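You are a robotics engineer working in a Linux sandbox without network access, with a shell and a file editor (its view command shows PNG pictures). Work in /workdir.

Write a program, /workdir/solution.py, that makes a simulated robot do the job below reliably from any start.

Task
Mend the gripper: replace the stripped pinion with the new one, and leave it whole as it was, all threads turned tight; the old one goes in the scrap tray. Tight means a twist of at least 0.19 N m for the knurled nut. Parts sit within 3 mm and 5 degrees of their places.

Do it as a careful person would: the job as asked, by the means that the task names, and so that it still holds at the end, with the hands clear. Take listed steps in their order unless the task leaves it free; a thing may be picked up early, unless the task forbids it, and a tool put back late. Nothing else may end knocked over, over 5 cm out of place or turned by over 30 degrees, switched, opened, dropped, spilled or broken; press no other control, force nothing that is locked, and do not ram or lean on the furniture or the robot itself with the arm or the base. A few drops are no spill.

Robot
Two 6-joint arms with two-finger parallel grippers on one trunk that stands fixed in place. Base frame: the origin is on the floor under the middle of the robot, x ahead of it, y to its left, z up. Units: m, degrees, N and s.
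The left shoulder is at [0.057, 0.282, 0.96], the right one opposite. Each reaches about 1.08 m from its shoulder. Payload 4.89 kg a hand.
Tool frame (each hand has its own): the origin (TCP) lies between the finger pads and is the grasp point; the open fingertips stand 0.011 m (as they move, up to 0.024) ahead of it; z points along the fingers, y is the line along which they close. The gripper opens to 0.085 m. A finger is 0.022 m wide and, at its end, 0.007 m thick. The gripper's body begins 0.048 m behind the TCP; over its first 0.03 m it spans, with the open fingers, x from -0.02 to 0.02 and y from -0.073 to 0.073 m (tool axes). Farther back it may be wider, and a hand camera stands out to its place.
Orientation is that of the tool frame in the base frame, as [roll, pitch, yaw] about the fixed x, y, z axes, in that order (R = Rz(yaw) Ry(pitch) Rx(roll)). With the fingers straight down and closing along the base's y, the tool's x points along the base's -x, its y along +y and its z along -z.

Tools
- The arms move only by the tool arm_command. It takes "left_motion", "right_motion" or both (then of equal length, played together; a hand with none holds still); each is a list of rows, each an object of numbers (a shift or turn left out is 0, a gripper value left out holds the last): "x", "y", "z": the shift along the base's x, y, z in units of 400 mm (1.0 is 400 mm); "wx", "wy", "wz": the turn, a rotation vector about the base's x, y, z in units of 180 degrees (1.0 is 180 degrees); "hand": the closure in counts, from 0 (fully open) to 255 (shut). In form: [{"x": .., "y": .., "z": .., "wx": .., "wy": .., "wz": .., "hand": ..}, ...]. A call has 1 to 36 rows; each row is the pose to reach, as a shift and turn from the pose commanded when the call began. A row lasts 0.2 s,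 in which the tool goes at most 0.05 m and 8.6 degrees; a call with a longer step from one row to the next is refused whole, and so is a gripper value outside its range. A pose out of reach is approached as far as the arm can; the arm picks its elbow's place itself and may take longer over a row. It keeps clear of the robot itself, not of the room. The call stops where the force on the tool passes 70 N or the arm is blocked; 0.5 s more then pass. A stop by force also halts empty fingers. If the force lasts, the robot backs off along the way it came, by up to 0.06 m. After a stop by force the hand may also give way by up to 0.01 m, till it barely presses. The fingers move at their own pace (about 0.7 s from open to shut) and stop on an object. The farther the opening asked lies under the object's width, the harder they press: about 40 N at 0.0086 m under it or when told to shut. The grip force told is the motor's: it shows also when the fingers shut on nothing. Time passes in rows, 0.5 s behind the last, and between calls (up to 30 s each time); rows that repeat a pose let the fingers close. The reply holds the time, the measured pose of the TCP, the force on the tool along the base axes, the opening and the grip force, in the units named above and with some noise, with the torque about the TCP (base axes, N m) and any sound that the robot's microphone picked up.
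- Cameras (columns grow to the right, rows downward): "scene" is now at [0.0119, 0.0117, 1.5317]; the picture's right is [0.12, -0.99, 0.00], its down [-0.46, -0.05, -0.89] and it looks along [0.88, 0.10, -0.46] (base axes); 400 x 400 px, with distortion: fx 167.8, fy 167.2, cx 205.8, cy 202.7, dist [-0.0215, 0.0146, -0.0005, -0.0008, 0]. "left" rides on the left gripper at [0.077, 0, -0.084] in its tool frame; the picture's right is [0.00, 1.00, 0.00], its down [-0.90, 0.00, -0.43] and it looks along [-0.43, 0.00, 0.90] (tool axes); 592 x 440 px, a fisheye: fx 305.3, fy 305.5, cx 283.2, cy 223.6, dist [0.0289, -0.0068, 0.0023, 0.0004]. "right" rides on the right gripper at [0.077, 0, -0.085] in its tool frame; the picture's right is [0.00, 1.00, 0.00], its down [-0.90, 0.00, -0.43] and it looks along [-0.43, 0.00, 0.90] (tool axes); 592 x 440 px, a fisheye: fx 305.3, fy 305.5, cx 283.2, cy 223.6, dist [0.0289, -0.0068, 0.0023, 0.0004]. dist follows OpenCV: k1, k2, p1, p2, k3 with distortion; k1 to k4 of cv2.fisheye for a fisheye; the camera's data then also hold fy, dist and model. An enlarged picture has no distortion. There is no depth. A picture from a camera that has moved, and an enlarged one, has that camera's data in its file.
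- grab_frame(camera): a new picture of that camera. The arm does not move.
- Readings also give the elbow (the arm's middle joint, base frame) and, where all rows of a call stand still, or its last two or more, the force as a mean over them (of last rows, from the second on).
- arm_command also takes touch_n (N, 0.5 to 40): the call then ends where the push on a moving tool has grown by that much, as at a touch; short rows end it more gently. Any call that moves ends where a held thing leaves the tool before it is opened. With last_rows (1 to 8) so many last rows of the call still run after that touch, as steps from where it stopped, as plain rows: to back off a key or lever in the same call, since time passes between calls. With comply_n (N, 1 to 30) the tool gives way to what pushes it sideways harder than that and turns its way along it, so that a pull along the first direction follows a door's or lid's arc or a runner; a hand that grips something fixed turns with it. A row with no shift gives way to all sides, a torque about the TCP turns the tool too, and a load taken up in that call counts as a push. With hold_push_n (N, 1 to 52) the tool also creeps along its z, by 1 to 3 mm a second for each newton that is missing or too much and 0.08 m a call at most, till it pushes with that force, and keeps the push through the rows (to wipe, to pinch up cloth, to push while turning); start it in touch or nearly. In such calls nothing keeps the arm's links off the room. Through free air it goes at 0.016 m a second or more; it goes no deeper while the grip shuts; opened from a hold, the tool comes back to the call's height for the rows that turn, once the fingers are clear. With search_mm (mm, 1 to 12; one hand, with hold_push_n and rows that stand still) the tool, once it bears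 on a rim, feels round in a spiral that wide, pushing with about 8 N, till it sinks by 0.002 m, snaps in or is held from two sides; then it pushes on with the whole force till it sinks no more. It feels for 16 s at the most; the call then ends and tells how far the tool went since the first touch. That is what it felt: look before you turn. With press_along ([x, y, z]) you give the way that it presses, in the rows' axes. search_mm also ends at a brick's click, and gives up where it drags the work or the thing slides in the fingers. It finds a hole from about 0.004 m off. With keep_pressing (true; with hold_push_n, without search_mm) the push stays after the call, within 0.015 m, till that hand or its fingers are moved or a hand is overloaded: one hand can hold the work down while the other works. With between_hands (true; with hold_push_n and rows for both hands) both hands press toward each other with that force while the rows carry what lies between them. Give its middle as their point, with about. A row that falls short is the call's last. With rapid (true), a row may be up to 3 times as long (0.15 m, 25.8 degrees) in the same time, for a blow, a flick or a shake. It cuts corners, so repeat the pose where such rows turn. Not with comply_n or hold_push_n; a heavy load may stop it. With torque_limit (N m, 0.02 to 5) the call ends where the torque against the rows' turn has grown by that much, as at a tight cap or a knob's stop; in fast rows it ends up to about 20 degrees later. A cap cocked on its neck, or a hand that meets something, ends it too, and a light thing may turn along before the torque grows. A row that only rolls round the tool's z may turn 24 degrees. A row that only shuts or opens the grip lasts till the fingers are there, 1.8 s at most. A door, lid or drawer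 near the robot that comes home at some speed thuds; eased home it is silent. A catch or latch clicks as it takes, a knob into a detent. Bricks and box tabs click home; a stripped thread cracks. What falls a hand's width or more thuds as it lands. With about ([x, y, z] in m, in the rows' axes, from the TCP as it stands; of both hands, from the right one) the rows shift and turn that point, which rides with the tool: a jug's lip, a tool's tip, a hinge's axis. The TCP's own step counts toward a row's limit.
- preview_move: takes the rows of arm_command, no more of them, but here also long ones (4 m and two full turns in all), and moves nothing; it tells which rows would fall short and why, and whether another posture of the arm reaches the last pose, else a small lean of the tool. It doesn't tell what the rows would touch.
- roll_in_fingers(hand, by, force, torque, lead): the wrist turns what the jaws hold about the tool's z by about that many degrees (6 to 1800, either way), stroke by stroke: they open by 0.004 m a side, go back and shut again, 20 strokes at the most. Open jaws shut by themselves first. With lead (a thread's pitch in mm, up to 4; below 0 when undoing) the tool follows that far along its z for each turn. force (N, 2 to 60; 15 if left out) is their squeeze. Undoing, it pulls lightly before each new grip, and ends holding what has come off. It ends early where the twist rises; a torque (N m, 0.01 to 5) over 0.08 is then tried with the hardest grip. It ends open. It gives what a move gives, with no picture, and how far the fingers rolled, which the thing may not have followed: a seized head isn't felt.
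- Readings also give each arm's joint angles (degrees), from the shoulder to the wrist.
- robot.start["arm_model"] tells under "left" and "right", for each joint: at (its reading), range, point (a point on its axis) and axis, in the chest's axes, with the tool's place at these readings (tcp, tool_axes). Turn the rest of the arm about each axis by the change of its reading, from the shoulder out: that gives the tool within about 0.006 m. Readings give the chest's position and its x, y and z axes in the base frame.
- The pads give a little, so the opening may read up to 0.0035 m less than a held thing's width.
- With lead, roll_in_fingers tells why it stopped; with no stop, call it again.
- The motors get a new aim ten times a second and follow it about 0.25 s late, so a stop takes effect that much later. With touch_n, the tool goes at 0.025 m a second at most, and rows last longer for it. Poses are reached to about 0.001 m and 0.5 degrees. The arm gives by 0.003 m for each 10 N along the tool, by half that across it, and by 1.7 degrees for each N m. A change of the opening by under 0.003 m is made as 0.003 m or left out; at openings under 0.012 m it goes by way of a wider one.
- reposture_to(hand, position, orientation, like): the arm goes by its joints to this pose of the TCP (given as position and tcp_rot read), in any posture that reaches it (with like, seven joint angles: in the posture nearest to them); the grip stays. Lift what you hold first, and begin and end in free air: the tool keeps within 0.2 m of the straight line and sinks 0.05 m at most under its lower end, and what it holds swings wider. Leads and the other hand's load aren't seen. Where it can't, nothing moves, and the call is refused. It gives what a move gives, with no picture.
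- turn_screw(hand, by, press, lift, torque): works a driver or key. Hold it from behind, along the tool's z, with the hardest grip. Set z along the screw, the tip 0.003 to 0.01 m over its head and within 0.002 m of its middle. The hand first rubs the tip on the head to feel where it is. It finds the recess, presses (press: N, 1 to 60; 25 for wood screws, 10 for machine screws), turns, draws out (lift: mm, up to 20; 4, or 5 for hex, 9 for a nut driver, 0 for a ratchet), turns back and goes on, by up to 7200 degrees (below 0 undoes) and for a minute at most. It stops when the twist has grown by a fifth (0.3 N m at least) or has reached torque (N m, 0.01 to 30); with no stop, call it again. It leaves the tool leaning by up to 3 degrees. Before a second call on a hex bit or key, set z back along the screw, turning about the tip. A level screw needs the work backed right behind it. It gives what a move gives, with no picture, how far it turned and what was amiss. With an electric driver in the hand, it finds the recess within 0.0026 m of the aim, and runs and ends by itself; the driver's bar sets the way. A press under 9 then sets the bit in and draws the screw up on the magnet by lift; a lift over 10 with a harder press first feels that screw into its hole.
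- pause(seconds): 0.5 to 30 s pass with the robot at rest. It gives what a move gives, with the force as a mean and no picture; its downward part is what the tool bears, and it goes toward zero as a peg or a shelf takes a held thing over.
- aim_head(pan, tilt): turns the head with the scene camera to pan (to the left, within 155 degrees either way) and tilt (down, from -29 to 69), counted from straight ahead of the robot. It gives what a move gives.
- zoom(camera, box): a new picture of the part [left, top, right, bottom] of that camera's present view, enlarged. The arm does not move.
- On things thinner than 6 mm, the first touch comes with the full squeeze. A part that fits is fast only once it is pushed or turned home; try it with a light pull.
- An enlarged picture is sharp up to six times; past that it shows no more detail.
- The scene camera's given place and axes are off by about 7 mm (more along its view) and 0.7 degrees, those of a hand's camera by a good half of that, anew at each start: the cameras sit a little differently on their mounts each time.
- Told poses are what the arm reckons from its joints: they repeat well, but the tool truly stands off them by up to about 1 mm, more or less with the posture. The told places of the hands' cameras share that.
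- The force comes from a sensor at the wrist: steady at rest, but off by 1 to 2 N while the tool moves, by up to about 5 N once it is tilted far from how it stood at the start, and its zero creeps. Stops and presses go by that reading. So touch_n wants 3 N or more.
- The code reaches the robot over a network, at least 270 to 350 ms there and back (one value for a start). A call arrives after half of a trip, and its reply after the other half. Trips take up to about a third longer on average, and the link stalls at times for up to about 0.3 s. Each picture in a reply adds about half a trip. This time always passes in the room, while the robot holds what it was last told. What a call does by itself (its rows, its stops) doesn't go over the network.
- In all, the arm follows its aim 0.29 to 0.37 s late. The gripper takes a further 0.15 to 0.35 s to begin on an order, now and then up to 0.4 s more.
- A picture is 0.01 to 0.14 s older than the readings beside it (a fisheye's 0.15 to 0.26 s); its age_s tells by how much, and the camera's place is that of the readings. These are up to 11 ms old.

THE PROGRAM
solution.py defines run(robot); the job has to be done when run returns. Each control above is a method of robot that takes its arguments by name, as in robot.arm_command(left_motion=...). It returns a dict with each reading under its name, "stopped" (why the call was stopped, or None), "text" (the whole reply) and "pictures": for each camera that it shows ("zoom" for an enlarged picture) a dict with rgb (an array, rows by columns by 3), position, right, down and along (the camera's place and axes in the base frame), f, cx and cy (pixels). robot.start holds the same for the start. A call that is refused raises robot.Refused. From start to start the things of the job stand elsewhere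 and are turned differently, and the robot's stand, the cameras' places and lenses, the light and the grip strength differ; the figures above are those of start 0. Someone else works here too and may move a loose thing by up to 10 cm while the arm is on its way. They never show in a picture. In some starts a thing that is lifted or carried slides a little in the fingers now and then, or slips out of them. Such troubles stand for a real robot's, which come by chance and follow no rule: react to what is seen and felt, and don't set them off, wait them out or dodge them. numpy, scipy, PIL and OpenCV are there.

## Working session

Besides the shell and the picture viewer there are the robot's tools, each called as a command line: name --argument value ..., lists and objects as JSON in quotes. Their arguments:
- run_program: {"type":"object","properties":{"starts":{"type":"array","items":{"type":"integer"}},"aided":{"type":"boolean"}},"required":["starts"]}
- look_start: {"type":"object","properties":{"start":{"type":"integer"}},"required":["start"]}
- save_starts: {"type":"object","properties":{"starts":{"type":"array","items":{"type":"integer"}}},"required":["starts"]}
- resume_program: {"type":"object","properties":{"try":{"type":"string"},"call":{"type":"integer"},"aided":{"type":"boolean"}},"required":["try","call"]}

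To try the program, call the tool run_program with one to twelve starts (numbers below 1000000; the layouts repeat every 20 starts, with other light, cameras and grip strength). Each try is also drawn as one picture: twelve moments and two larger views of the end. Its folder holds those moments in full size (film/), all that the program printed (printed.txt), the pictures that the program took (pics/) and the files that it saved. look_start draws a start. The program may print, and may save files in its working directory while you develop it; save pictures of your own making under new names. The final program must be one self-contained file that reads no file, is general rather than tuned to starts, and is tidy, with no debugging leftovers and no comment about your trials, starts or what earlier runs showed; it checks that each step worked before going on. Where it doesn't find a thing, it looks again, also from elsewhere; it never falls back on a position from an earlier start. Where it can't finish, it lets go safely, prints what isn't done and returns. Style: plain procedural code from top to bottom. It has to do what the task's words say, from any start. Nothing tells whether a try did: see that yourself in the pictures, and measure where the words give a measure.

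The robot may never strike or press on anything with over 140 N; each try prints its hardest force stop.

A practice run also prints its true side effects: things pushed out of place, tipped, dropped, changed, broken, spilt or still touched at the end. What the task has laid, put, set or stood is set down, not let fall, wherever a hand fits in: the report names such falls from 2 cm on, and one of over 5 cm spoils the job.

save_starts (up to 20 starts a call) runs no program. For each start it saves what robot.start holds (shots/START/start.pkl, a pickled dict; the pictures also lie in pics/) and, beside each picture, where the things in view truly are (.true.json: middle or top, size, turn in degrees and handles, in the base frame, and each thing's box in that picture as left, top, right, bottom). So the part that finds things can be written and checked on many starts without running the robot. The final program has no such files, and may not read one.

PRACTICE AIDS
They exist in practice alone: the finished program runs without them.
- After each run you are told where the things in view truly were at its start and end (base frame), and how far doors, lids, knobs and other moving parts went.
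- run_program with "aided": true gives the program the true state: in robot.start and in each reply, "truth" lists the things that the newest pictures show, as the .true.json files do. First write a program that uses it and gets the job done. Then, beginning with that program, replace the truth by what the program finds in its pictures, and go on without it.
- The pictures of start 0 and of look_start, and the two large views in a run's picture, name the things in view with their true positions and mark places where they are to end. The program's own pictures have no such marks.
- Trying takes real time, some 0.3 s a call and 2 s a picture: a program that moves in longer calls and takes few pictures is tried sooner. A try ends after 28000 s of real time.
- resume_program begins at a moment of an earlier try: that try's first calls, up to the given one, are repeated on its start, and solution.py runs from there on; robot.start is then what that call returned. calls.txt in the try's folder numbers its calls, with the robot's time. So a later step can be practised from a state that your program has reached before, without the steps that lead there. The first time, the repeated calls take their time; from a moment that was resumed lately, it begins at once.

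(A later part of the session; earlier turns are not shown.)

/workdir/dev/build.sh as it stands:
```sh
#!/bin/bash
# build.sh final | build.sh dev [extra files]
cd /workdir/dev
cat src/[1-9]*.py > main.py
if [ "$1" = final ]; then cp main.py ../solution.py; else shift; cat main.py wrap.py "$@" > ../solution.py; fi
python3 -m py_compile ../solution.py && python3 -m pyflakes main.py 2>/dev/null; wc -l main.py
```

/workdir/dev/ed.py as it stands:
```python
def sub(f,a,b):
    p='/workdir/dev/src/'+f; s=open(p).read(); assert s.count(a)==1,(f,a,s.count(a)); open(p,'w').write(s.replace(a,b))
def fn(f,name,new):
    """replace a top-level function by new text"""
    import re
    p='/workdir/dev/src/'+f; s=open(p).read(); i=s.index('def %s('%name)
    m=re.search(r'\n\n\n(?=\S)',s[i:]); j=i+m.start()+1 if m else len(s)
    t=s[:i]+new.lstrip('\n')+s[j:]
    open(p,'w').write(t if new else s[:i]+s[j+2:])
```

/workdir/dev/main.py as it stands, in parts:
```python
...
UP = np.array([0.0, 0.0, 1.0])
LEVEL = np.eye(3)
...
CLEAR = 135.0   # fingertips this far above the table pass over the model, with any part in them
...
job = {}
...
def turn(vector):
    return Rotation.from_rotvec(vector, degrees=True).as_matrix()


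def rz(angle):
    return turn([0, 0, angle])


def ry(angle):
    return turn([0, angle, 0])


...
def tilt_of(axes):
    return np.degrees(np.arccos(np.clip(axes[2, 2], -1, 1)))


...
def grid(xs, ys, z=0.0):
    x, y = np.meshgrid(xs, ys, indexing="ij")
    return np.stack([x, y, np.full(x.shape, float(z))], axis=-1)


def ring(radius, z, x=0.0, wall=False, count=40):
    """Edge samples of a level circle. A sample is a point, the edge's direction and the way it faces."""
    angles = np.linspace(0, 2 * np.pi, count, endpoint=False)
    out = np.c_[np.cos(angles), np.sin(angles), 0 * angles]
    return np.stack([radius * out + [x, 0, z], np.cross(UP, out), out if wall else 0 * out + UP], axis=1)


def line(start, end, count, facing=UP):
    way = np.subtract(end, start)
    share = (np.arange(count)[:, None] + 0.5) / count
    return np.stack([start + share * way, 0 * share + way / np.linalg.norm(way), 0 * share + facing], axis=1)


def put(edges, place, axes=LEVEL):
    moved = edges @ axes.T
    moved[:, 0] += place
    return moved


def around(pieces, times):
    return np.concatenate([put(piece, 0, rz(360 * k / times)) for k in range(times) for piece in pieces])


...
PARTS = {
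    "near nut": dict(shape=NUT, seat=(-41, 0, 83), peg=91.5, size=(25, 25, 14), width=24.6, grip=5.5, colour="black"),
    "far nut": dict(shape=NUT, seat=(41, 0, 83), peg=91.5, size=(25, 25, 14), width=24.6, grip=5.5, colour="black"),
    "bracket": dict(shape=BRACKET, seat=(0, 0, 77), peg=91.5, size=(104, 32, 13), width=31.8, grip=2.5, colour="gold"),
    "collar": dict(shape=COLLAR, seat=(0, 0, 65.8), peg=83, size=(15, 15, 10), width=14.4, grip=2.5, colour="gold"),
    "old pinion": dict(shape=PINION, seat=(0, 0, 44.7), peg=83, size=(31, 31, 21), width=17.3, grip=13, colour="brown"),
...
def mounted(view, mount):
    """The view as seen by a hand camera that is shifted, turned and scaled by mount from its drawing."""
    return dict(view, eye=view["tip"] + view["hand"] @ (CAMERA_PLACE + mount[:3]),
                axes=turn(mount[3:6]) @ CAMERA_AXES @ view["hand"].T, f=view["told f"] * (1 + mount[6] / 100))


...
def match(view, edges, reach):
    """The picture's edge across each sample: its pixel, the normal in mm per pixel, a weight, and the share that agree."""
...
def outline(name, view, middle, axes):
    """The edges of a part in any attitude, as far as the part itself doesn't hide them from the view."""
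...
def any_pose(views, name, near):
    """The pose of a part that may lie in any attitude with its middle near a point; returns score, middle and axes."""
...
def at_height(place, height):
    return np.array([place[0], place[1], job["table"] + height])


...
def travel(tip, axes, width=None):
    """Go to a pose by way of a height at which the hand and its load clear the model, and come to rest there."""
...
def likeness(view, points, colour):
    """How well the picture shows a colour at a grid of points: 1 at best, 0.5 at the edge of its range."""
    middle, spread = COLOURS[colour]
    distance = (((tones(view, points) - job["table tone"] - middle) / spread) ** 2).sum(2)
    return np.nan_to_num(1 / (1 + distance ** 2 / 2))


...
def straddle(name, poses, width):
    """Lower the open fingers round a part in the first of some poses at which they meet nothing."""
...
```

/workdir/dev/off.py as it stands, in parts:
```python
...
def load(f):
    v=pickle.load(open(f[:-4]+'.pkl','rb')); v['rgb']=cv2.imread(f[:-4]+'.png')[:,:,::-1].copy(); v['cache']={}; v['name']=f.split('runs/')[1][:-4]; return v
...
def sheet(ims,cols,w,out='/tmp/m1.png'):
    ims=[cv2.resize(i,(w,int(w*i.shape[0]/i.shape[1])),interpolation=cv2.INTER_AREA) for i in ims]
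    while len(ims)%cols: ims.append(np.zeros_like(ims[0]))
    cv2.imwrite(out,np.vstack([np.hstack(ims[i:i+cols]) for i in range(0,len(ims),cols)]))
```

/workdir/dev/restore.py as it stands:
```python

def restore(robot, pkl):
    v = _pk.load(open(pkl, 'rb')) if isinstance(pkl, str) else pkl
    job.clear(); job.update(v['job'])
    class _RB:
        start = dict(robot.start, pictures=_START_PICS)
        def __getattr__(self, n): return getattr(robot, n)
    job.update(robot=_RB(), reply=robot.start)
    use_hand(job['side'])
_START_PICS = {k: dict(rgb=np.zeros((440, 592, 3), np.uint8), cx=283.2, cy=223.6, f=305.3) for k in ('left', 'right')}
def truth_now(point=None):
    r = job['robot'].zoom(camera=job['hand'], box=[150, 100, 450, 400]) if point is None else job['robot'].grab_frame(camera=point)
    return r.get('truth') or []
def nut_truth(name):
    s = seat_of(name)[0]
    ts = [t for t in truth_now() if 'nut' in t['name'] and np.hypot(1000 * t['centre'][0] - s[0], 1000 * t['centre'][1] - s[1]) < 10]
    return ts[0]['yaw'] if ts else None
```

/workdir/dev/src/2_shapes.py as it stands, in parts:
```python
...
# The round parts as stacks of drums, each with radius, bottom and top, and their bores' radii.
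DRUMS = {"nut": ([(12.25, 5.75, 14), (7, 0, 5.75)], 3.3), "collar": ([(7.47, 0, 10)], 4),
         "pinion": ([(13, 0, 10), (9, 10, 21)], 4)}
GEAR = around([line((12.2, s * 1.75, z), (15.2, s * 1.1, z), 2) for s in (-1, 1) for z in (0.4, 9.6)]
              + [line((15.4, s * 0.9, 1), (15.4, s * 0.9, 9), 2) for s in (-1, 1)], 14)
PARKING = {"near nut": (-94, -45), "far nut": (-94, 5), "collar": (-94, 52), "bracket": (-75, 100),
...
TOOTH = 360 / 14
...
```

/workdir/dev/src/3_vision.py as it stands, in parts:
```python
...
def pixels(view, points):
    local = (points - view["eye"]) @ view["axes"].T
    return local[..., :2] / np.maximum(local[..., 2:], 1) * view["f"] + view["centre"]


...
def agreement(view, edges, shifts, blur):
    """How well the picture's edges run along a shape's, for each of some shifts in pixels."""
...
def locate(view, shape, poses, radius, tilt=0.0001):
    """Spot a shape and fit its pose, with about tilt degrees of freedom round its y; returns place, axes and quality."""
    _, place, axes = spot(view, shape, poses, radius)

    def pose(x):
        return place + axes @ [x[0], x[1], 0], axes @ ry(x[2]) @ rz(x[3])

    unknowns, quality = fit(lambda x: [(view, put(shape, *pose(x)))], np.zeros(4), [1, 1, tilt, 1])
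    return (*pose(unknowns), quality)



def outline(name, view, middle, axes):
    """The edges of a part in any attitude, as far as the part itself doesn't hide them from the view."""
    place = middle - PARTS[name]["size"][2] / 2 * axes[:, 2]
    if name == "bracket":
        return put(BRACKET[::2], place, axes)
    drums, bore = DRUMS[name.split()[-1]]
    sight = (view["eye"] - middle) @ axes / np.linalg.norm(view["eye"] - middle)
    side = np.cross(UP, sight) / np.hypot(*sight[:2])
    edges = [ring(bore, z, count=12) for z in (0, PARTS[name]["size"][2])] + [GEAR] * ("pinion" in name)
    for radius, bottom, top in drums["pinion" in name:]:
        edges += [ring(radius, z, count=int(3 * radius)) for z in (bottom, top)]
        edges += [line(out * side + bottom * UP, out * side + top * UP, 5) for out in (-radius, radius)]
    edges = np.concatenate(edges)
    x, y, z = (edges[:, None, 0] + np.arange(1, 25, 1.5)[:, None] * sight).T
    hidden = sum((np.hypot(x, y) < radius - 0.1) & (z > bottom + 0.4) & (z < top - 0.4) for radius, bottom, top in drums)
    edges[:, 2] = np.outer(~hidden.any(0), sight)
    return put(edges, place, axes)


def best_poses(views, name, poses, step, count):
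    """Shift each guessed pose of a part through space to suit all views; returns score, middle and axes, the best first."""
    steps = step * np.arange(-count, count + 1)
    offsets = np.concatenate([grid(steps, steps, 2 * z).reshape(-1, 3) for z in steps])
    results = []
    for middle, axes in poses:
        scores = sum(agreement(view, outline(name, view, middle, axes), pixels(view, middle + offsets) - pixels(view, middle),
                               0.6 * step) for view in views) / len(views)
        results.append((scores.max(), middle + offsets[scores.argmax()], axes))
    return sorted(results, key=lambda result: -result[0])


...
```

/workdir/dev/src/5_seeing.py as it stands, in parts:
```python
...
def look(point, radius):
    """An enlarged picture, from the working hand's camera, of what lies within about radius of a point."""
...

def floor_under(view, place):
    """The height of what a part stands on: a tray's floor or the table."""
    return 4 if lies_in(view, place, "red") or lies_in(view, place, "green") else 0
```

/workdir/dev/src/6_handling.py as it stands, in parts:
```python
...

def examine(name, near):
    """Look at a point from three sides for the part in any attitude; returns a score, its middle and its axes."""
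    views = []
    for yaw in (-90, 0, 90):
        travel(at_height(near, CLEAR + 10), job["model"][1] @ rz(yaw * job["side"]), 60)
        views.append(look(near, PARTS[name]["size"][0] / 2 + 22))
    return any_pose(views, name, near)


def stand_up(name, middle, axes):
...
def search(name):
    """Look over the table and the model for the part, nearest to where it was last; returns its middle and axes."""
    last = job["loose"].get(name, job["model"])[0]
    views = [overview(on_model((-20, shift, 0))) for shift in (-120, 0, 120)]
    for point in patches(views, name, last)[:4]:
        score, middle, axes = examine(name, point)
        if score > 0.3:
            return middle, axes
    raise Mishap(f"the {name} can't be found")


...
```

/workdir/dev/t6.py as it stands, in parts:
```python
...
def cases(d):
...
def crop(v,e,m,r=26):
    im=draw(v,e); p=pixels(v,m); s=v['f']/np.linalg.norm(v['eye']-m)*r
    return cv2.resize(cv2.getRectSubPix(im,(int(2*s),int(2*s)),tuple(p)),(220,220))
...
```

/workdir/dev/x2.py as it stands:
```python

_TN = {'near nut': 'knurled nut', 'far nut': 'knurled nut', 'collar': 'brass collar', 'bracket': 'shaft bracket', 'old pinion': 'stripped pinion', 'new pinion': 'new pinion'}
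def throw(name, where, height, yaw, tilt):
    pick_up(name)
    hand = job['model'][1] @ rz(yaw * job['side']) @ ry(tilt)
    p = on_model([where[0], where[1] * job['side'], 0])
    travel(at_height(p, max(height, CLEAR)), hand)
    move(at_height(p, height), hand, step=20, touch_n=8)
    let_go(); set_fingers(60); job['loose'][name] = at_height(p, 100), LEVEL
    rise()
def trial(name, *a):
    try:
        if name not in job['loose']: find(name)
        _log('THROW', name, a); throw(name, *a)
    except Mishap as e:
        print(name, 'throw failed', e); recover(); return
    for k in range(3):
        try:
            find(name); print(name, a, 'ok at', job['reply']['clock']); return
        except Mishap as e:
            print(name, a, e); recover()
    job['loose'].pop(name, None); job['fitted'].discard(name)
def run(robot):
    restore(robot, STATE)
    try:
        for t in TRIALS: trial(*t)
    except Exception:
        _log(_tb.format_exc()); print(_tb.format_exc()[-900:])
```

View /tmp/m1.png

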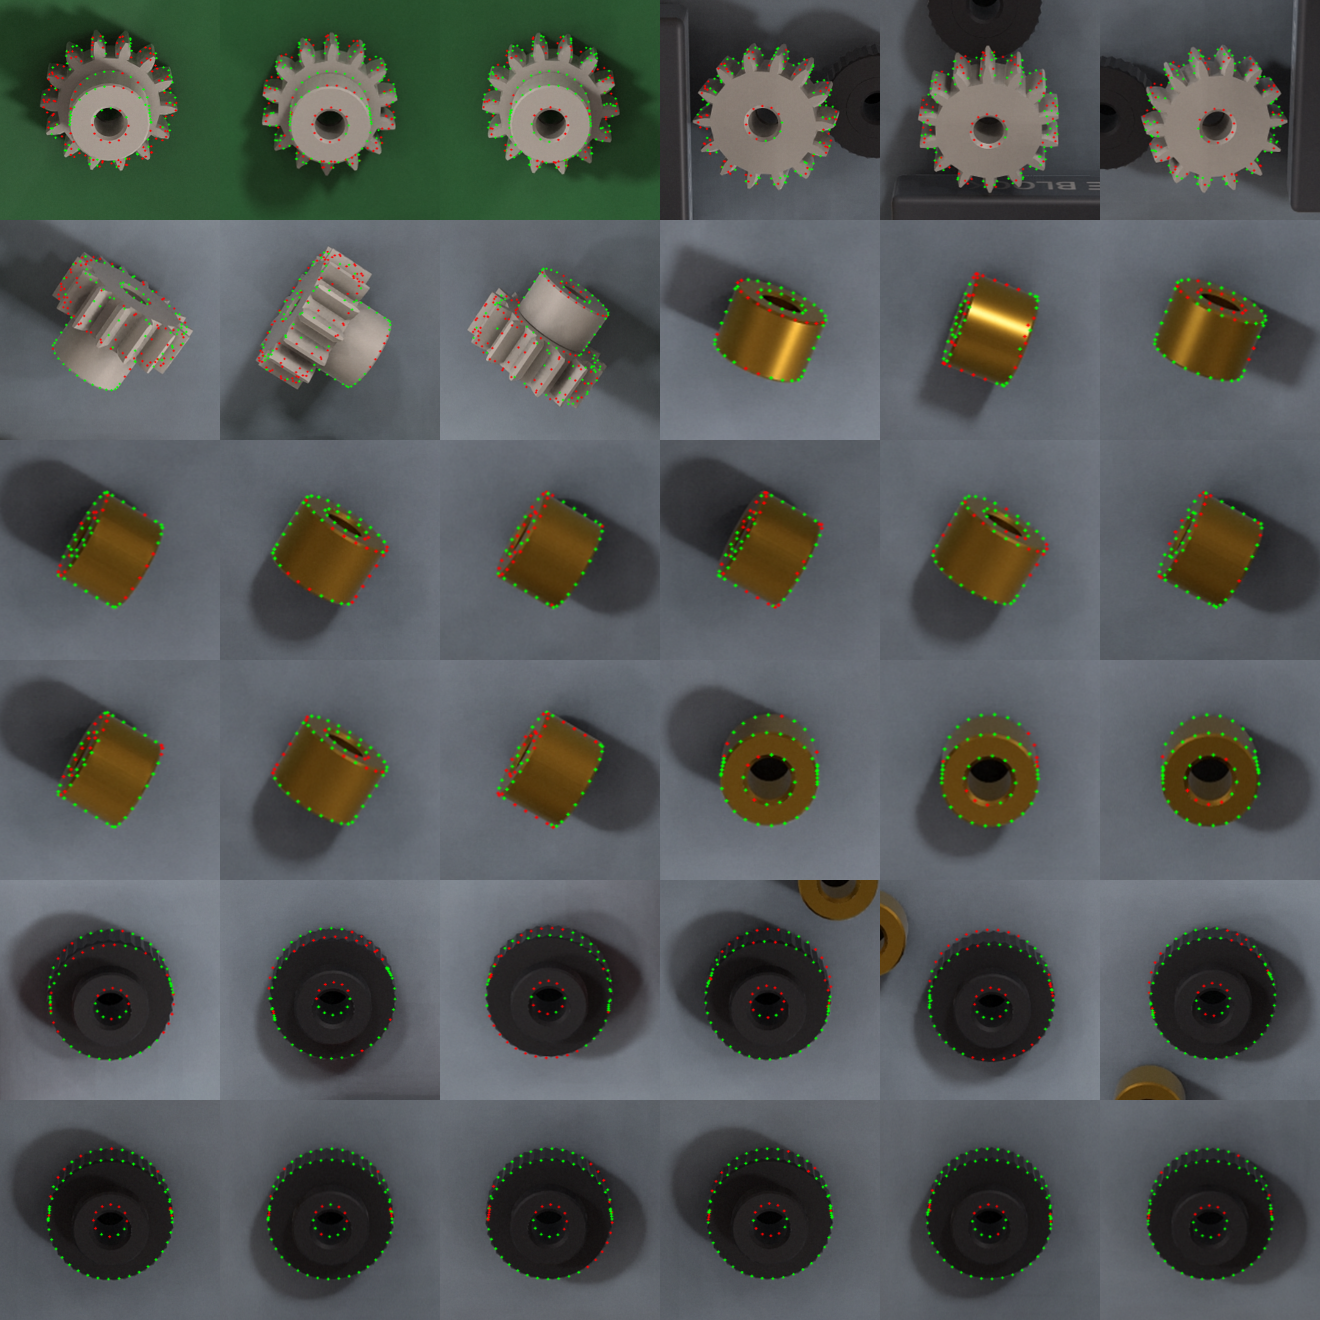

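```bash
cd /workdir; cat > dev/t7.py <<'EOF'
import sys; sys.path.insert(0,'/workdir/dev')
from t6 import *
def contrast(v,name,m,a):
    e=outline(name,v,m,a)[:,0]
    inner=likeness(v,(m+0.75*(e-m))[None],PARTS[name]['colour']).mean()
    r=np.linalg.norm(e-m,axis=1).max()
    outer=likeness(v,(m+ring(r+4,0)[:,0]@v['axes'])[None],PARTS[name]['colour']).mean()
    return inner,outer
def one(c):
    vs=[load(f) for f in c['fs']]; job.update(vs[0]['job']); vs=[mounted(v,job['mount']) for v in vs]
    s,m,a=any_pose(vs,c['name'],c['near']); t=c['truth']
    io=np.array([contrast(v,c['name'],m,a) for v in vs])
    q=np.mean([match(v,outline(c['name'],v,m,a),0.5)[3] for v in vs])
    txt='%s %-10s score %.2f q %.2f in %s out %s tilt %3.0f '%(c['fs'][0][-16:-12],c['name'],s,q,np.round(io[:,0],2),np.round(io[:,1],2),tilt_of(a))+('true %3d'%(t['tilt']) if t else 'none')
    return txt,crop(vs[1],outline(c['name'],vs[1],m,a),m,PARTS[c['name']]['size'][0]/2+10)
if __name__=='__main__':
    from multiprocessing import Pool
    cv2.setNumThreads(1)
    cs=[c for d in sys.argv[1].split(',') for c in cases('/workdir/runs/'+d)]
    rs=Pool(2).map(one,cs)
    for r in rs: print(r[0])
    sheet([r[1] for r,c in zip(rs,cs) if not c['truth']][:36],6,180)
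EOF
OMP_NUM_THREADS=1 python3 dev/t7.py 016_start110; nproc
```

```text
v004 new pinion score 0.34 q 0.55 in [0.85 0.92 0.88] out [0. 0. 0.] tilt   0 true   0
v011 new pinion score 0.31 q 0.57 in [0.93 0.94 0.94] out [0.17 0.16 0.19] tilt 172 true 170
v018 new pinion score 0.19 q 0.48 in [0.9  0.89 0.89] out [0.23 0.21 0.22] tilt  90 true  90
v021 new pinion score 0.17 q 0.38 in [0.52 0.22 0.5 ] out [0.16 0.37 0.24] tilt  93 none
v024 new pinion score 0.12 q 0.34 in [0.23 0.6  0.14] out [0.31 0.18 0.35] tilt  95 none
v027 new pinion score 0.15 q 0.27 in [0.07 0.49 0.84] out [0.38 0.11 0.34] tilt 109 none
v043 new pinion score 0.15 q 0.39 in [0.18 0.04 0.2 ] out [0.34 0.48 0.27] tilt  95 none
v065 collar     score 0.44 q 0.64 in [0.76 0.85 0.82] out [0.02 0.02 0.02] tilt  90 true  90
v072 collar     score 0.45 q 0.63 in [0.9  0.85 0.91] out [0.02 0.02 0.02] tilt  90 true  90
v079 collar     score 0.44 q 0.66 in [0.99 0.85 0.88] out [0.02 0.02 0.02] tilt  92 true  90
v086 collar     score 0.44 q 0.63 in [0.94 0.86 0.9 ] out [0.02 0.02 0.02] tilt  90 true  90
v093 collar     score 0.57 q 0.87 in [0.72 0.69 0.7 ] out [0.02 0.02 0.02] tilt   1 true 180
v100 near nut   score 0.38 q 0.60 in [0.72 0.87 0.78] out [0.03 0.03 0.04] tilt   6 true 180
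v107 near nut   score 0.40 q 0.63 in [0.86 0.89 0.9 ] out [0.04 0.03 0.04] tilt   5 true 180
v115 near nut   score 0.41 q 0.74 in [0.92 0.95 0.95] out [0.06 0.04 0.04] tilt   0 true 180
v123 near nut   score 0.41 q 0.80 in [0.9  0.95 0.96] out [0.05 0.05 0.05] tilt   2 true 180
v131 near nut   score 0.41 q 0.70 in [0.91 0.94 0.95] out [0.05 0.04 0.05] tilt   1 none
v139 near nut   score 0.40 q 0.68 in [0.89 0.95 0.96] out [0.05 0.06 0.05] tilt   3 true 180
v157 old pinion score 0.22 q 0.49 in [0.51 0.91 0.8 ] out [0.05 0.04 0.04] tilt   0 true   0
v160 old pinion score 0.09 q 0.14 in [0.09 0.07 0.06] out [0.01 0.01 0.01] tilt  23 none
v163 old pinion score 0.19 q 0.16 in [0.02 0.06 0.02] out [0.03 0.03 0.02] tilt  91 none
v166 old pinion score 0.10 q 0.16 in [0.03 0.14 0.17] out [0.02 0.05 0.03] tilt  90 none
v177 old pinion score 0.09 q 0.14 in [0.09 0.07 0.07] out [0.01 0.01 0.01] tilt  24 none
v180 old pinion score 0.20 q 0.22 in [0.02 0.06 0.02] out [0.03 0.02 0.02] tilt  92 none
v183 old pinion score 0.11 q 0.23 in [0.03 0.13 0.17] out [0.02 0.04 0.03] tilt  90 none
v206 far nut    score 0.38 q 0.64 in [0.89 0.95 0.94] out [0.13 0.12 0.14] tilt   4 true 180
2
```

View /tmp/m1.png

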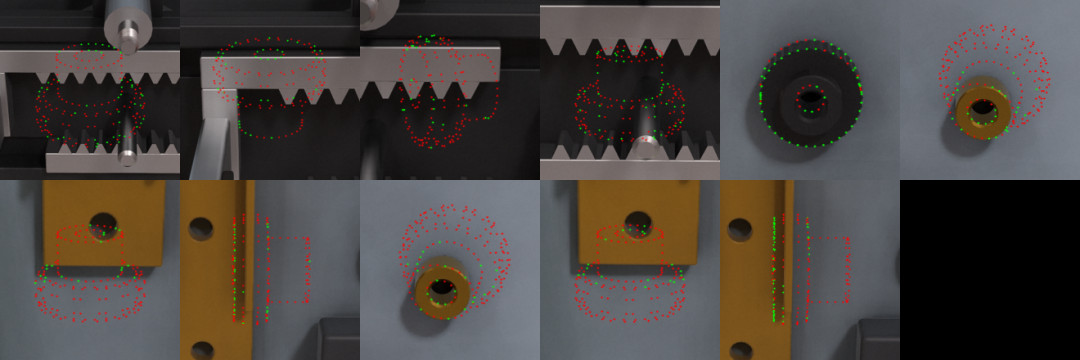

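```bash
cd /workdir; cat dev/ed.py; cat > /tmp/e1.py <<'EOF'
import sys; sys.path.insert(0,'/workdir/dev')
from ed import *
sub('2_shapes.py','''DRUMS = {"nut": ([(12.25, 5.75, 14), (7, 0, 5.75)], 3.3), "collar": ([(7.47, 0, 10)], 4),
         "pinion": ([(13, 0, 10), (9, 10, 21)], 4)}''','''DRUMS = {"nut": ([(12.25, 5.75, 14), (7.2, 0, 5.75)], 3.3), "collar": ([(7.47, 0, 10)], 4),
         "pinion": ([(12, 0, 10), (9, 10, 21)], 3.3)}''')
EOF
cat /tmp/e1.py >/dev/null; grep -n "def sub" -A12 dev/ed.py | head -40
```

```text
def sub(f,a,b):
    p='/workdir/dev/src/'+f; s=open(p).read(); assert s.count(a)==1,(f,a,s.count(a)); open(p,'w').write(s.replace(a,b))
def fn(f,name,new):
    """replace a top-level function by new text"""
    import re
    p='/workdir/dev/src/'+f; s=open(p).read(); i=s.index('def %s('%name)
    m=re.search(r'\n\n\n(?=\S)',s[i:]); j=i+m.start()+1 if m else len(s)
    t=s[:i]+new.lstrip('\n')+s[j:]
    open(p,'w').write(t if new else s[:i]+s[j+2:])
1:def sub(f,a,b):
2-    p='/workdir/dev/src/'+f; s=open(p).read(); assert s.count(a)==1,(f,a,s.count(a)); open(p,'w').write(s.replace(a,b))
3-def fn(f,name,new):
4-    """replace a top-level function by new text"""
5-    import re
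6-    p='/workdir/dev/src/'+f; s=open(p).read(); i=s.index('def %s('%name)
7-    m=re.search(r'\n\n\n(?=\S)',s[i:]); j=i+m.start()+1 if m else len(s)
8-    t=s[:i]+new.lstrip('\n')+s[j:]
9-    open(p,'w').write(t if new else s[:i]+s[j+2:])
```

```bash
cd /workdir; cat > /tmp/e1.py <<'EOF'
import sys; sys.path.insert(0,'/workdir/dev')
from ed import *
sub('2_shapes.py','''DRUMS = {"nut": ([(12.25, 5.75, 14), (7, 0, 5.75)], 3.3), "collar": ([(7.47, 0, 10)], 4),
         "pinion": ([(13, 0, 10), (9, 10, 21)], 4)}''','''DRUMS = {"nut": ([(12.25, 5.75, 14), (7.2, 0, 5.75)], 3.3), "collar": ([(7.47, 0, 10)], 4),
         "pinion": ([(12, 0, 10), (9, 10, 21)], 3.3)}''')
sub('3_vision.py','drums["pinion" in name:]','drums')
sub('3_vision.py','quality)\n\n\n\ndef outline','quality)\n\n\ndef outline')
fn('3_vision.py','best_poses','''
def best_poses(views, name, poses, floor, step, count):
    """Shift each guessed pose of a part through space to suit all views; returns score, middle and axes, best first."""
    steps = step * np.arange(-count, count + 1)
    offsets = np.concatenate([grid(steps, steps, 2 * z).reshape(-1, 3) for z in steps])
    results = []
    for middle, axes in poses:
        scores = np.zeros(len(offsets))
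        for view in views:
            edges = outline(name, view, middle, axes)
            scores += agreement(view, edges, pixels(view, middle + offsets) - pixels(view, middle), 0.6 * step)
        scores[edges[:, 0, 2].min() + offsets[:, 2] < floor - 1.5 - step] = -1
        results.append((scores.max() / len(views), middle + offsets[scores.argmax()], axes))
    return sorted(results, key=lambda result: -result[0])
''')
fn('3_vision.py','any_pose','''
def any_pose(views, name, near, floor):
    """The pose of a part that lies in any attitude near a point and above a floor; returns score, middle and axes."""
    if name == "bracket":
        attitudes = [rz(yaw) @ ry(pitch) @ turn([bank, 0, 0])
                     for yaw in range(-90, 90, 5) for pitch in range(-45, 46, 15) for bank in (-30, 0, 30)]
    else:
        attitudes = [rz(yaw) @ ry(tilt) @ rz(spin) for tilt in range(0, 91 if name == "collar" else 181, 15)
                     for yaw in np.arange(0, 360, 15 / max(np.sin(np.radians(tilt)), 0.01))
                     for spin in (np.arange(0, TOOTH, 9) if "pinion" in name else [0])]
    results = best_poses(views, name, [(near, axes) for axes in attitudes], floor, 1.4, 6)
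    for keep, size, step in ((30, 5, 0.8), (12, 3, 0.5), (6, 1.5, 0.4)):
        nudges = [turn(size * way) for way in (0 * UP, *LEVEL, *-LEVEL)]
        results = [best_poses(views, name, [(middle, axes @ nudge) for nudge in nudges], floor, step, 2)[0]
                   for _, middle, axes in results[:keep]]
        results.sort(key=lambda result: -result[0])
    return results[0]
''')
fn('6_handling.py','examine','''
def examine(name, near):
    """Look at a point from three sides for the part in any attitude; returns a score, its middle and its axes."""
    views = []
    for yaw in (-90, 0, 90):
        travel(at_height(near, CLEAR + 10), job["model"][1] @ rz(yaw * job["side"]), 60)
        views.append(look(near, PARTS[name]["size"][0] / 2 + 22))
    return judge(views, name, near)
''')
sub('5_seeing.py','''def floor_under(''','''def judge(views, name, near):
    """The part's likeliest pose near a point, scored by both its edges and its colour."""
    score, middle, axes = any_pose(views, name, near, job["table"] + floor_under(views[1], near))
    inside = [middle + 0.75 * (outline(name, view, middle, axes)[None, :, 0] - middle) for view in views]
    colour = np.mean([likeness(view, points, PARTS[name]["colour"]).mean() for view, points in zip(views, inside)])
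    return score * colour, middle, axes


def floor_under(''')
sub('6_handling.py','if score > 0.3:\n            return middle','if score > 0.1:\n            return middle')
EOF
python3 /tmp/e1.py; sed -i "s/s,m,a=any_pose(vs,c\['name'\],c\['near'\])/s,m,a=judge(vs,c['name'],c['near'])/" dev/t6.py; OMP_NUM_THREADS=1 python3 dev/t6.py 016_start110
```

```text
v004 new pinion score 0.23 tilt   0 true   0 err [-0.8 -0.1  1.3] 19s
v011 new pinion score 0.21 tilt 172 true 170 err [ 0.5 -0.3  0.1] 19s
v018 new pinion score 0.14 tilt  90 true  90 err [ 0.6 -0.  -0.9] 18s
v021 new pinion score 0.05 tilt  95 none 19s
v024 new pinion score 0.06 tilt  75 none 19s
v027 new pinion score 0.05 tilt  74 none 19s
v043 new pinion score 0.02 tilt  95 none 19s
v065 collar     score 0.36 tilt  90 true  90 err [-0.2 -0.3 -0. ] 2s
v072 collar     score 0.40 tilt  90 true  90 err [-0.3 -0.3 -0.4] 2s
v079 collar     score 0.40 tilt  92 true  90 err [-0.2 -0.1  0.4] 2s
v086 collar     score 0.40 tilt  90 true  90 err [-0.3 -0.7  0.4] 2s
v093 collar     score 0.40 tilt   1 true 180 err [ 0.2  0.3 -0.2] 2s
v100 near nut   score 0.28 tilt 180 true 180 err [ 0.4  0.2 -0.2] 4s
v107 near nut   score 0.33 tilt 179 true 180 err [0.5 0.5 0. ] 4s
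v115 near nut   score 0.35 tilt 178 true 180 err [ 0.7 -0.7  0.4] 4s
v123 near nut   score 0.36 tilt 180 true 180 err [-0.   0.3  0.8] 4s
v131 near nut   score 0.35 tilt 179 none 4s
v139 near nut   score 0.33 tilt 178 true 180 err [0.1 0.3 0.6] 4s
v157 old pinion score 0.13 tilt   0 true   0 err [ 0.6 -0.9  0.5] 18s
v160 old pinion score 0.01 tilt 106 none 18s
v163 old pinion score 0.00 tilt  92 none 19s
v166 old pinion score 0.01 tilt  90 none 18s
v177 old pinion score 0.00 tilt  75 none 18s
v180 old pinion score 0.00 tilt  92 none 18s
v183 old pinion score 0.01 tilt  90 none 18s
v206 far nut    score 0.33 tilt 178 true 180 err [ 0.  -0.1  0.4] 4s
```

```bash
cd /workdir; cat > dev/t8.py <<'EOF'
import sys; sys.path.insert(0,'/workdir/dev')
from t6 import *
cs=[c for c in cases('/workdir/runs/016_start110') if c['truth'] and 'pinion' in c['name']]
def vis(view,edges,middle,axes):
    drums=[(12,0,10),(9,10,21)]; edges=edges.copy()
    place=middle-10.5*axes[:,2]
    sight = (view["eye"] - middle) @ axes / np.linalg.norm(view["eye"] - middle)
    x, y, z = (edges[:, None, 0] + np.arange(1, 25, 1.5)[:, None] * sight).T
    hidden = sum((np.hypot(x, y) < radius - 0.1) & (z > bottom + 0.4) & (z < top - 0.4) for radius, bottom, top in drums)
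    edges[:, 2] = np.outer(~hidden.any(0), sight)
    return put(edges,place,axes)
G={'hubtop':ring(9,21),'hubfoot':ring(9,10),'bore3':np.r_[ring(3.1,21),ring(3.1,0)],'bore3.5':np.r_[ring(3.5,21),ring(3.5,0)],'bore4':np.r_[ring(4,21),ring(4,0)],'root12':np.r_[ring(12,10),ring(12,0)],'root11.5':np.r_[ring(11.5,10),ring(11.5,0)]}
for nm,(a,b) in {'side':((12.2,1.75),(15.2,1.1)),'side2':((12,2.1),(15.4,0.7)),'side3':((12,1.75),(15.4,0.7)),'side4':((11.8,1.75),(14,1.5)),'side5':((14,1.5),(15.8,0.5))}.items():
  for z in (0,0.6):
    G[nm+'_%g'%z]=around([line((a[0],s*a[1],zz),(b[0],s*b[1],zz),2) for s in (-1,1) for zz in (z,10-z)],14)
for r,y in ((15.4,0.9),(15.8,0.5),(15.5,0.5),(15,1.1),(12,1.9)):
    G['tip%g,%g'%(r,y)]=around([line((r,s*y,1),(r,s*y,9),2) for s in (-1,1)],14)
res={k:[] for k in G}
for c in cs:
    vs=[load(f) for f in c['fs']]; job.update(vs[0]['job']); vs=[mounted(v,job['mount']) for v in vs]
    s,m,a=judge(vs,c['name'],c['near'])
    for k,e in G.items(): res[k].append(np.mean([agreement(v,vis(v,e,m,a),np.zeros((1,2)),0.3)[0] for v in vs]))
for k in G: print('%-12s'%k,np.round(res[k],2))
EOF
OMP_NUM_THREADS=1 python3 dev/t8.py
```

```text
hubtop       [ 0.45 -0.07  0.33  0.39]
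hubfoot      [0.38 0.   0.14 0.23]
bore3        [0.45 0.5  0.24 0.43]
bore3.5      [0.55 0.56 0.25 0.48]
bore4        [0.37 0.34 0.25 0.37]
root12       [0.02 0.03 0.1  0.03]
root11.5     [0.22 0.14 0.09 0.14]
side_0       [0.33 0.32 0.03 0.11]
side_0.6     [ 0.34  0.34 -0.01  0.12]
side2_0      [0.3  0.3  0.01 0.12]
side2_0.6    [ 0.31  0.3  -0.02  0.12]
side3_0      [0.34 0.35 0.01 0.13]
side3_0.6    [ 0.35  0.34 -0.02  0.13]
side4_0      [0.3  0.28 0.01 0.1 ]
side4_0.6    [ 0.3   0.29 -0.04  0.12]
side5_0      [0.3  0.28 0.   0.14]
side5_0.6    [ 0.32  0.3  -0.02  0.15]
tip15.4,0.9  [0.16 0.22 0.36 0.14]
tip15.8,0.5  [0.28 0.37 0.34 0.23]
tip15.5,0.5  [0.21 0.29 0.36 0.19]
tip15,1.1    [0.05 0.11 0.35 0.04]
tip12,1.9    [0.12 0.14 0.39 0.07]
```

```bash
cd /workdir; cat > /tmp/e1.py <<'EOF'
import sys; sys.path.insert(0,'/workdir/dev')
from ed import *
sub('2_shapes.py','([(12, 0, 10), (9, 10, 21)], 3.3)','([(11.5, 0, 10), (9, 10, 21)], 3.5)')
sub('2_shapes.py','''GEAR = around([line((12.2, s * 1.75, z), (15.2, s * 1.1, z), 2) for s in (-1, 1) for z in (0.4, 9.6)]
              + [line((15.4, s * 0.9, 1), (15.4, s * 0.9, 9), 2) for s in (-1, 1)], 14)''','''GEAR = around([line((12, s * 1.75, z), (15.4, s * 0.7, z), 1) for s in (-1, 1) for z in (0.4, 9.6)]
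              + [line((15.8, s * 0.5, 1), (15.8, s * 0.5, 9), 2) for s in (-1, 1)], 14)''')
sub('3_vision.py','count=int(3 * radius)','count=int(2.5 * radius)')
EOF
python3 /tmp/e1.py; OMP_NUM_THREADS=1 python3 dev/t6.py 016_start110 pinion
```

```text
v004 new pinion score 0.28 tilt   0 true   0 err [-0.4 -0.5  0.5] 14s
v011 new pinion score 0.26 tilt 172 true 170 err [ 0.5 -0.3  0.5] 15s
v018 new pinion score 0.18 tilt  92 true  90 err [ 0.1 -0.   0.9] 14s
v021 new pinion score 0.06 tilt  93 none 14s
v024 new pinion score 0.06 tilt  75 none 14s
v027 new pinion score 0.07 tilt 107 none 14s
v043 new pinion score 0.02 tilt  95 none 14s
v157 old pinion score 0.16 tilt   0 true   0 err [ 0.4 -0.9  0.5] 14s
v160 old pinion score 0.01 tilt  84 none 14s
v163 old pinion score 0.00 tilt  91 none 13s
v166 old pinion score 0.01 tilt  89 none 13s
v177 old pinion score 0.01 tilt 105 none 13s
v180 old pinion score 0.00 tilt  91 none 13s
v183 old pinion score 0.01 tilt 134 none 13s
```

```bash
cd /workdir; cat >> dev/x2.py <<'EOF'
_sf = set_fingers
def set_fingers(width, hold=0):
    dbg = _sy._getframe(1).f_code.co_name == 'set_down' and tilt_of(job['axes']) > 15
    if dbg: look(job['tip'], 30)
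    _sf(width, hold)
    if dbg: look(job['tip'], 30)
EOF
cat > dev/tr1.py <<'EOF'
TRIALS = [('collar', (-95, -60), 30, 110, 55), ('near nut', (-100, -95), 45, 110, 55), ('new pinion', (-100, 90), 45, 110, 55), ('old pinion', (0, 22), 110, 90, 30)]
EOF
dev/build.sh dev restore.py state110.py x2.py tr1.py
```

```text
1276 main.py
```

resume_program --try "015_start110" --call 163 --aided true

```text
start 110: the program ran to its end; ended at 1242 s after 375 calls; force stops 0; side effects: none; picture: runs/017_start110/film.png
truly, at the start (base frame, m): rack jaw middle [0.834, -0.04, 0.817], turned -90.0 degrees; rack jaw middle [0.82, -0.06, 0.817], turned 90.0 degrees; new pinion middle [0.801, -0.249, 0.754], turned -79.0 degrees; shaft bracket middle [0.827, -0.05, 0.823], turned -90.0 degrees; knurled nut middle [0.786, -0.05, 0.83], turned -90.0 degrees; knurled nut middle [0.868, -0.05, 0.83], turned -90.0 degrees; stripped pinion middle [0.827, -0.051, 0.795], turned 0.0 degrees; grip scrap top [0.827, 0.14, 0.744], turned -90.0 degrees; planet gear middle [0.777, -0.367, 0.755], turned -90.0 degrees; motor driver middle [0.772, 0.325, 0.758], turned -90.0 degrees; planet gear middle [0.857, -0.367, 0.755], turned -90.0 degrees; spares tray middle [0.801, -0.249, 0.749], turned -79.0 degrees; range sensor middle [0.842, 0.28, 0.763], turned -90.0 degrees; hand knob middle [0.77, -0.565, 0.758], turned 0.0 degrees; scrap tray middle [0.827, 0.14, 0.749], turned -90.0 degrees; ring gear board middle [0.857, -0.465, 0.744], turned -90.0 degrees
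truly, at the end (base frame, m): rack jaw middle [0.834, -0.039, 0.817], turned -90.0 degrees; rack jaw middle [0.82, -0.061, 0.817], turned 90.0 degrees; new pinion middle [0.7, -0.213, 0.75], turned 133.0 degrees; brass collar middle [0.73, 0.006, 0.745], turned 127.0 degrees; shaft bracket middle [0.743, -0.152, 0.746], turned -90.0 degrees; knurled nut middle [0.739, 0.332, 0.752], turned -107.0 degrees; knurled nut middle [0.729, -0.04, 0.747], turned 110.0 degrees; stripped pinion middle [0.694, -0.002, 0.75], turned 110.0 degrees; grip scrap top [0.827, 0.14, 0.744], turned -90.0 degrees; gripper body middle [0.827, -0.05, 0.785], turned -90.0 degrees; scrap tray middle [0.827, 0.14, 0.749], turned -90.0 degrees; spares tray middle [0.801, -0.249, 0.749], turned -79.0 degrees; range sensor middle [0.842, 0.28, 0.763], turned -90.0 degrees; motor driver middle [0.772, 0.325, 0.758], turned -90.0 degrees; leaflet middle [1.039, -0.087, 0.873], turned -82.0 degrees; rover wheel middle [0.932, 0.277, 0.756], turned -90.0 degrees
collar ((-95, -60), 30, 110, 55) ok at 479.2
near nut ((-100, -95), 45, 110, 55) the near nut can't be found
near nut ((-100, -95), 45, 110, 55) the near nut can't be found
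near nut ((-100, -95), 45, 110, 55) the fingers missed the near nut
new pinion ((-100, 90), 45, 110, 55) ok at 1033.9
old pinion ((0, 22), 110, 90, 30) the fingers missed the old pinion
old pinion ((0, 22), 110, 90, 30) ok at 1241.4
```

```bash
cd /workdir; cat > dev/hs.sh <<'EOF'
#!/bin/bash
# harness summary: hs.sh RUN
awk '/THROW/{n=$3" "$4; sub(/ \(.*/,"",n); t=(n~/nut/)?"knurled":(n~/collar/)?"collar":(n~/bracket/)?"bracket":(n~/old/)?"stripped":"new pinion"; last=""}
/ T /{ if (t!="" && index($0,t)) { s=$0; sub(/^ *[0-9.]+ +/,"",s); if(!(s in seen)){seen[s]=1; print} } next}
/THROW|< examine|> stand_up|> set_down|< inspect|< patches|!|take_hold|\. straddle.*stop|Traceback|Error|< seen_on_peg/{print}' /workdir/runs/$1/log.txt | sed -E -e 's/< (patches)\(.*\) = /< \1 = /' -e 's/, /,/g' -e 's/ +/ /g' -e 's/\.[0-9]+([],])/\1/g' -e 's/e \[.*\] R/R/' -e 's/j6.*Tz [-0-9.]+//' | cut -c1-${W:-110}
EOF
chmod +x dev/hs.sh; dev/hs.sh 017_start110
```

```text
 352.1 THROW collar ((-95,-60),30,110,55)
 386.7 T brass collar [727,4,747] yaw 159.0 tilt 90
 391.4 < patches = ([727,4,744],[698,-143,744],[786,-145,744],[698,-159,744],..6)
 403.9 < examine = (0,[726,3,746],R(65,90.0))
 403.9 > stand_up(collar,[726,3,746],R(65,90.0))
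 424.6 T brass collar [766,-22,916] yaw -44.0 tilt 115
 424.6 > set_down([733,4,739],R(149,55.0))
 438.9 T brass collar [733,4,752] yaw 128.0 tilt 170
 440.9 T brass collar [730,6,745] yaw 127.0 tilt 180
 456.2 < patches = ([729,6,744],[698,-143,744],[786,-145,744],[698,-159,744],..6)
 468.7 < examine = (0,[729,6,745],R(0,0.5))
 479.2 < inspect = True
 479.2 THROW near nut ((-100,-95),45,110,55)
 513.0 T knurled nut [739,332,752] yaw -107.0 tilt 90
 513.0 T knurled nut [729,-40,747] yaw 110.0 tilt 0
 517.9 < patches = ([809,-25,826],[813,-75,826],[779,-75,816],[843,-5,766],..11)
 530.3 < examine = (0,[804,-28,815],R(0,91.5))
 547.2 < examine = (0,[804,-78,804],R(0,93.5))
 563.4 < examine = (0,[785,-70,832],R(0,65.5))
 580.3 < examine = (0,[844,-14,786],R(0,88.5))
 580.3 ! search the near nut can't be found
 580.3 ! find the near nut can't be found
 594.8 < patches = ([805,-25,836],[811,-75,826],[776,-89,826],[849,-7,756],..13)
 607.4 < examine = (0,[804,-29,814],R(2,91.5))
 623.8 < examine = (0,[804,-86,807],R(0,91.5))
 639.8 < examine = (0,[785,-100,827],R(1,83.0))
 656.4 < examine = (0,[852,-17,768],R(-1,90.0))
 656.4 ! search the near nut can't be found
 656.4 ! find the near nut can't be found
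 670.0 < patches = ([770,-89,836],[773,-13,836],[809,-23,826],[813,-75,826],..13)
 682.5 < examine = (0,[781,-84,814],R(-3,63.0))
 682.5 > stand_up(near nut,[781,-84,814],R(-3,63.0))
 696.9 ! stand_up the fingers missed the near nut
 696.9 ! find the fingers missed the near nut
 706.8 < patches = ([800,-251,750],[827,-49,750],[791,-49,820],[827,-77,750],..17)
 719.2 < examine = (0,[800,-249,755],R(-1,0.0))
 741.1 < inspect = True
 741.1 THROW new pinion ((-100,90),45,110,55)
 767.7 T new pinion [749,-90,753] yaw 65.0 tilt 123
 772.6 < patches = ([747,-87,750],[791,-49,820],[827,-49,750],[827,-77,750],..18)
 785.1 < examine = (0,[749,-89,753],R(-25,123.6))
 785.1 > stand_up(new pinion,[749,-89,753],R(-25,123.6))
 819.7 T new pinion [759,-72,910] yaw -68.0 tilt 155
 819.7 > set_down([698,-207,739],R(-120,55.0))
 832.5 T new pinion [700,-206,755] yaw 153.0 tilt 99
 834.5 T new pinion [704,-200,753] yaw 164.0 tilt 124
 849.5 < patches = ([702,-203,750],[791,-49,820],[827,-47,750],[652,-353,750],..18)
 862.1 < examine = (0,[704,-200,753],R(73,127.7))
 862.1 > stand_up(new pinion,[704,-200,753],R(73,127.7))
 894.4 T new pinion [762,-73,917] yaw -75.0 tilt 124
 894.4 > set_down([698,-207,739],R(-120,55.0))
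 906.8 T new pinion [699,-208,758] yaw 142.0 tilt 69
 908.6 T new pinion [706,-196,753] yaw 166.0 tilt 124
 923.4 < patches = ([704,-199,750],[791,-49,820],[827,-77,750],[827,-47,750],..17)
 935.7 < examine = (0,[705,-195,753],R(79,126.9))
 935.7 > stand_up(new pinion,[705,-195,753],R(79,126.9))
 970.0 T new pinion [762,-72,919] yaw -86.0 tilt 100
 970.0 > set_down([700,-207,739],R(-120,55.0))
 982.8 T new pinion [701,-207,758] yaw 134.0 tilt 45
 984.8 T new pinion [700,-213,750] yaw 133.0 tilt 0
 999.6 < patches = ([698,-211,750],[791,-49,820],[827,-77,750],[823,-37,760],..16)
1012.1 < examine = (0,[699,-213,750],R(5,0.0))
1033.9 < inspect = True
1033.9 THROW old pinion ((0,22),110,90,30)
1064.6 T stripped pinion [826,-69,805] yaw -180.0 tilt 1
1064.6 < seen_on_peg = False
1074.3 < patches = ([832,-70,790],[729,6,750],[790,-152,750],[740,-137,750],..9)
1086.9 < examine = (0,[826,-70,805],R(0,0.0))
1086.9 > stand_up(old pinion,[826,-70,805],R(0,0.0))
1118.4 T stripped pinion [768,-72,885] yaw 111.0 tilt 0
1118.4 > set_down([701,50,739],R(-0,0.0))
1136.2 T stripped pinion [702,51,750] yaw 111.0 tilt 0
1141.2 < patches = ([701,50,750],[729,4,750],[742,-137,750],[772,253,750],..9)
1153.7 < examine = (0,[700,50,751],R(7,0.0))
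1174.5 T stripped pinion [694,-2,750] yaw 110.0 tilt 0
1174.5 < inspect = False
1174.5 > stand_up(old pinion,[700,50,751],R(7,0.0))
1188.2 ! stand_up the fingers missed the old pinion
1188.2 ! find the fingers missed the old pinion
1198.6 < inspect = False
1208.0 < patches = ([693,-3,750],[729,6,750],[742,-137,750],[772,251,750],..8)
1220.5 < examine = (0,[691,-2,750],R(6,0.0))
1241.4 < inspect = True
```

```bash
cd /workdir; grep -E "< examine" runs/017_start110/log.txt | cut -c1-90; OMP_NUM_THREADS=1 python3 dev/t7.py 017_start110 2>&1 | tail -3; sed -i "s/s,m,a=any_pose(vs,c\['name'\],c\['near'\])/s,m,a=judge(vs,c['name'],c['near'])/" dev/t7.py;  OMP_NUM_THREADS=1 python3 dev/t7.py 017_start110
```

```text
 403.9   < examine = (0.355,[726.69,3.75,746.6],R(65.5,90.0))
 468.7   < examine = (0.379,[729.69,6.24,745.4],R(0.0,0.5))
 530.3   < examine = (0.0957,[804.62,-28.62,815.6],R(0.0,91.5))
 547.2   < examine = (0.0668,[804.62,-78.53,804.0],R(0.0,93.5))
 563.4   < examine = (0.0593,[785.02,-70.96,832.4],R(0.0,65.5))
 580.3   < examine = (0.072,[844.47,-14.29,786.0],R(0.0,88.5))
 607.4   < examine = (0.0892,[804.22,-29.21,814.0],R(2.1,91.5))
 623.8   < examine = (0.0624,[804.52,-86.33,807.6],R(0.0,91.5))
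 639.8   < examine = (0.075,[785.09,-100.76,827.2],R(1.5,83.0))
 656.4   < examine = (0.0889,[852.26,-17.4,768.6],R(-1.5,90.0))
 682.5   < examine = (0.106,[781.99,-84.34,814.0],R(-3.7,63.0))
 719.2   < examine = (0.298,[800.16,-249.31,755.3],R(-1.5,0.0))
 785.1   < examine = (0.186,[749.3,-89.49,753.3],R(-25.9,123.6))
 862.1   < examine = (0.2,[704.06,-200.0,753.1],R(73.6,127.7))
 935.7   < examine = (0.209,[705.57,-195.51,753.1],R(79.4,126.9))
1012.1   < examine = (0.27,[699.54,-213.0,750.7],R(5.0,0.0))
1086.9   < examine = (0.152,[826.63,-70.29,805.5],R(0.0,0.0))
1153.7   < examine = (0.23,[700.67,50.2,751.3],R(7.5,0.0))
1220.5   < examine = (0.229,[691.97,-2.97,750.5],R(6.0,0.0))
    raise self._value
TypeError: any_pose() missing 1 required positional argument: 'floor'
v004 collar     score 0.35 q 0.62 in [0.78 0.86 0.79] out [0.02 0.02 0.02] tilt  90 true  90
v013 collar     score 0.38 q 0.79 in [0.7  0.7  0.68] out [0.02 0.02 0.02] tilt   0 true 180
v020 near nut   score 0.10 q 0.45 in [0.52 0.54 0.28] out [0.48 0.84 0.67] tilt  92 none
v023 near nut   score 0.07 q 0.50 in [0.25 0.32 0.25] out [0.47 0.71 0.44] tilt  93 none
v026 near nut   score 0.06 q 0.42 in [0.51 0.39 0.37] out [0.3  0.71 0.2 ] tilt  66 none
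v029 near nut   score 0.07 q 0.51 in [0.23 0.52 0.18] out [0.67 0.64 0.65] tilt  88 none
v035 near nut   score 0.09 q 0.43 in [0.51 0.48 0.28] out [0.49 0.88 0.71] tilt  90 none
v038 near nut   score 0.06 q 0.51 in [0.24 0.23 0.27] out [0.42 0.77 0.37] tilt  92 none
v041 near nut   score 0.08 q 0.37 in [0.67 0.63 0.07] out [0.32 0.46 0.15] tilt  83 none
v044 near nut   score 0.09 q 0.32 in [0.65 0.48 0.36] out [0.74 0.6  0.77] tilt  90 none
v050 near nut   score 0.11 q 0.38 in [0.86 0.81 0.43] out [0.44 0.62 0.34] tilt  63 none
v056 new pinion score 0.30 q 0.56 in [0.84 0.92 0.87] out [0. 0. 0.] tilt   0 true   0
v063 new pinion score 0.19 q 0.48 in [0.77 0.86 0.77] out [0.17 0.2  0.18] tilt 124 true 123
v072 new pinion score 0.20 q 0.45 in [0.89 0.91 0.87] out [0.25 0.23 0.23] tilt 128 true 124
v081 new pinion score 0.21 q 0.44 in [0.89 0.91 0.9 ] out [0.21 0.22 0.23] tilt 127 true 124
v090 new pinion score 0.27 q 0.56 in [0.85 0.85 0.89] out [0.24 0.23 0.23] tilt   0 true   0
v099 old pinion score 0.15 q 0.51 in [0.42 0.89 0.78] out [0.05 0.04 0.03] tilt   0 true   1
v106 old pinion score 0.23 q 0.49 in [0.89 0.94 0.87] out [0.01 0.01 0.01] tilt   0 true   0
v114 old pinion score 0.23 q 0.49 in [0.89 0.95 0.91] out [0.01 0.01 0.01] tilt   0 true   0
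```

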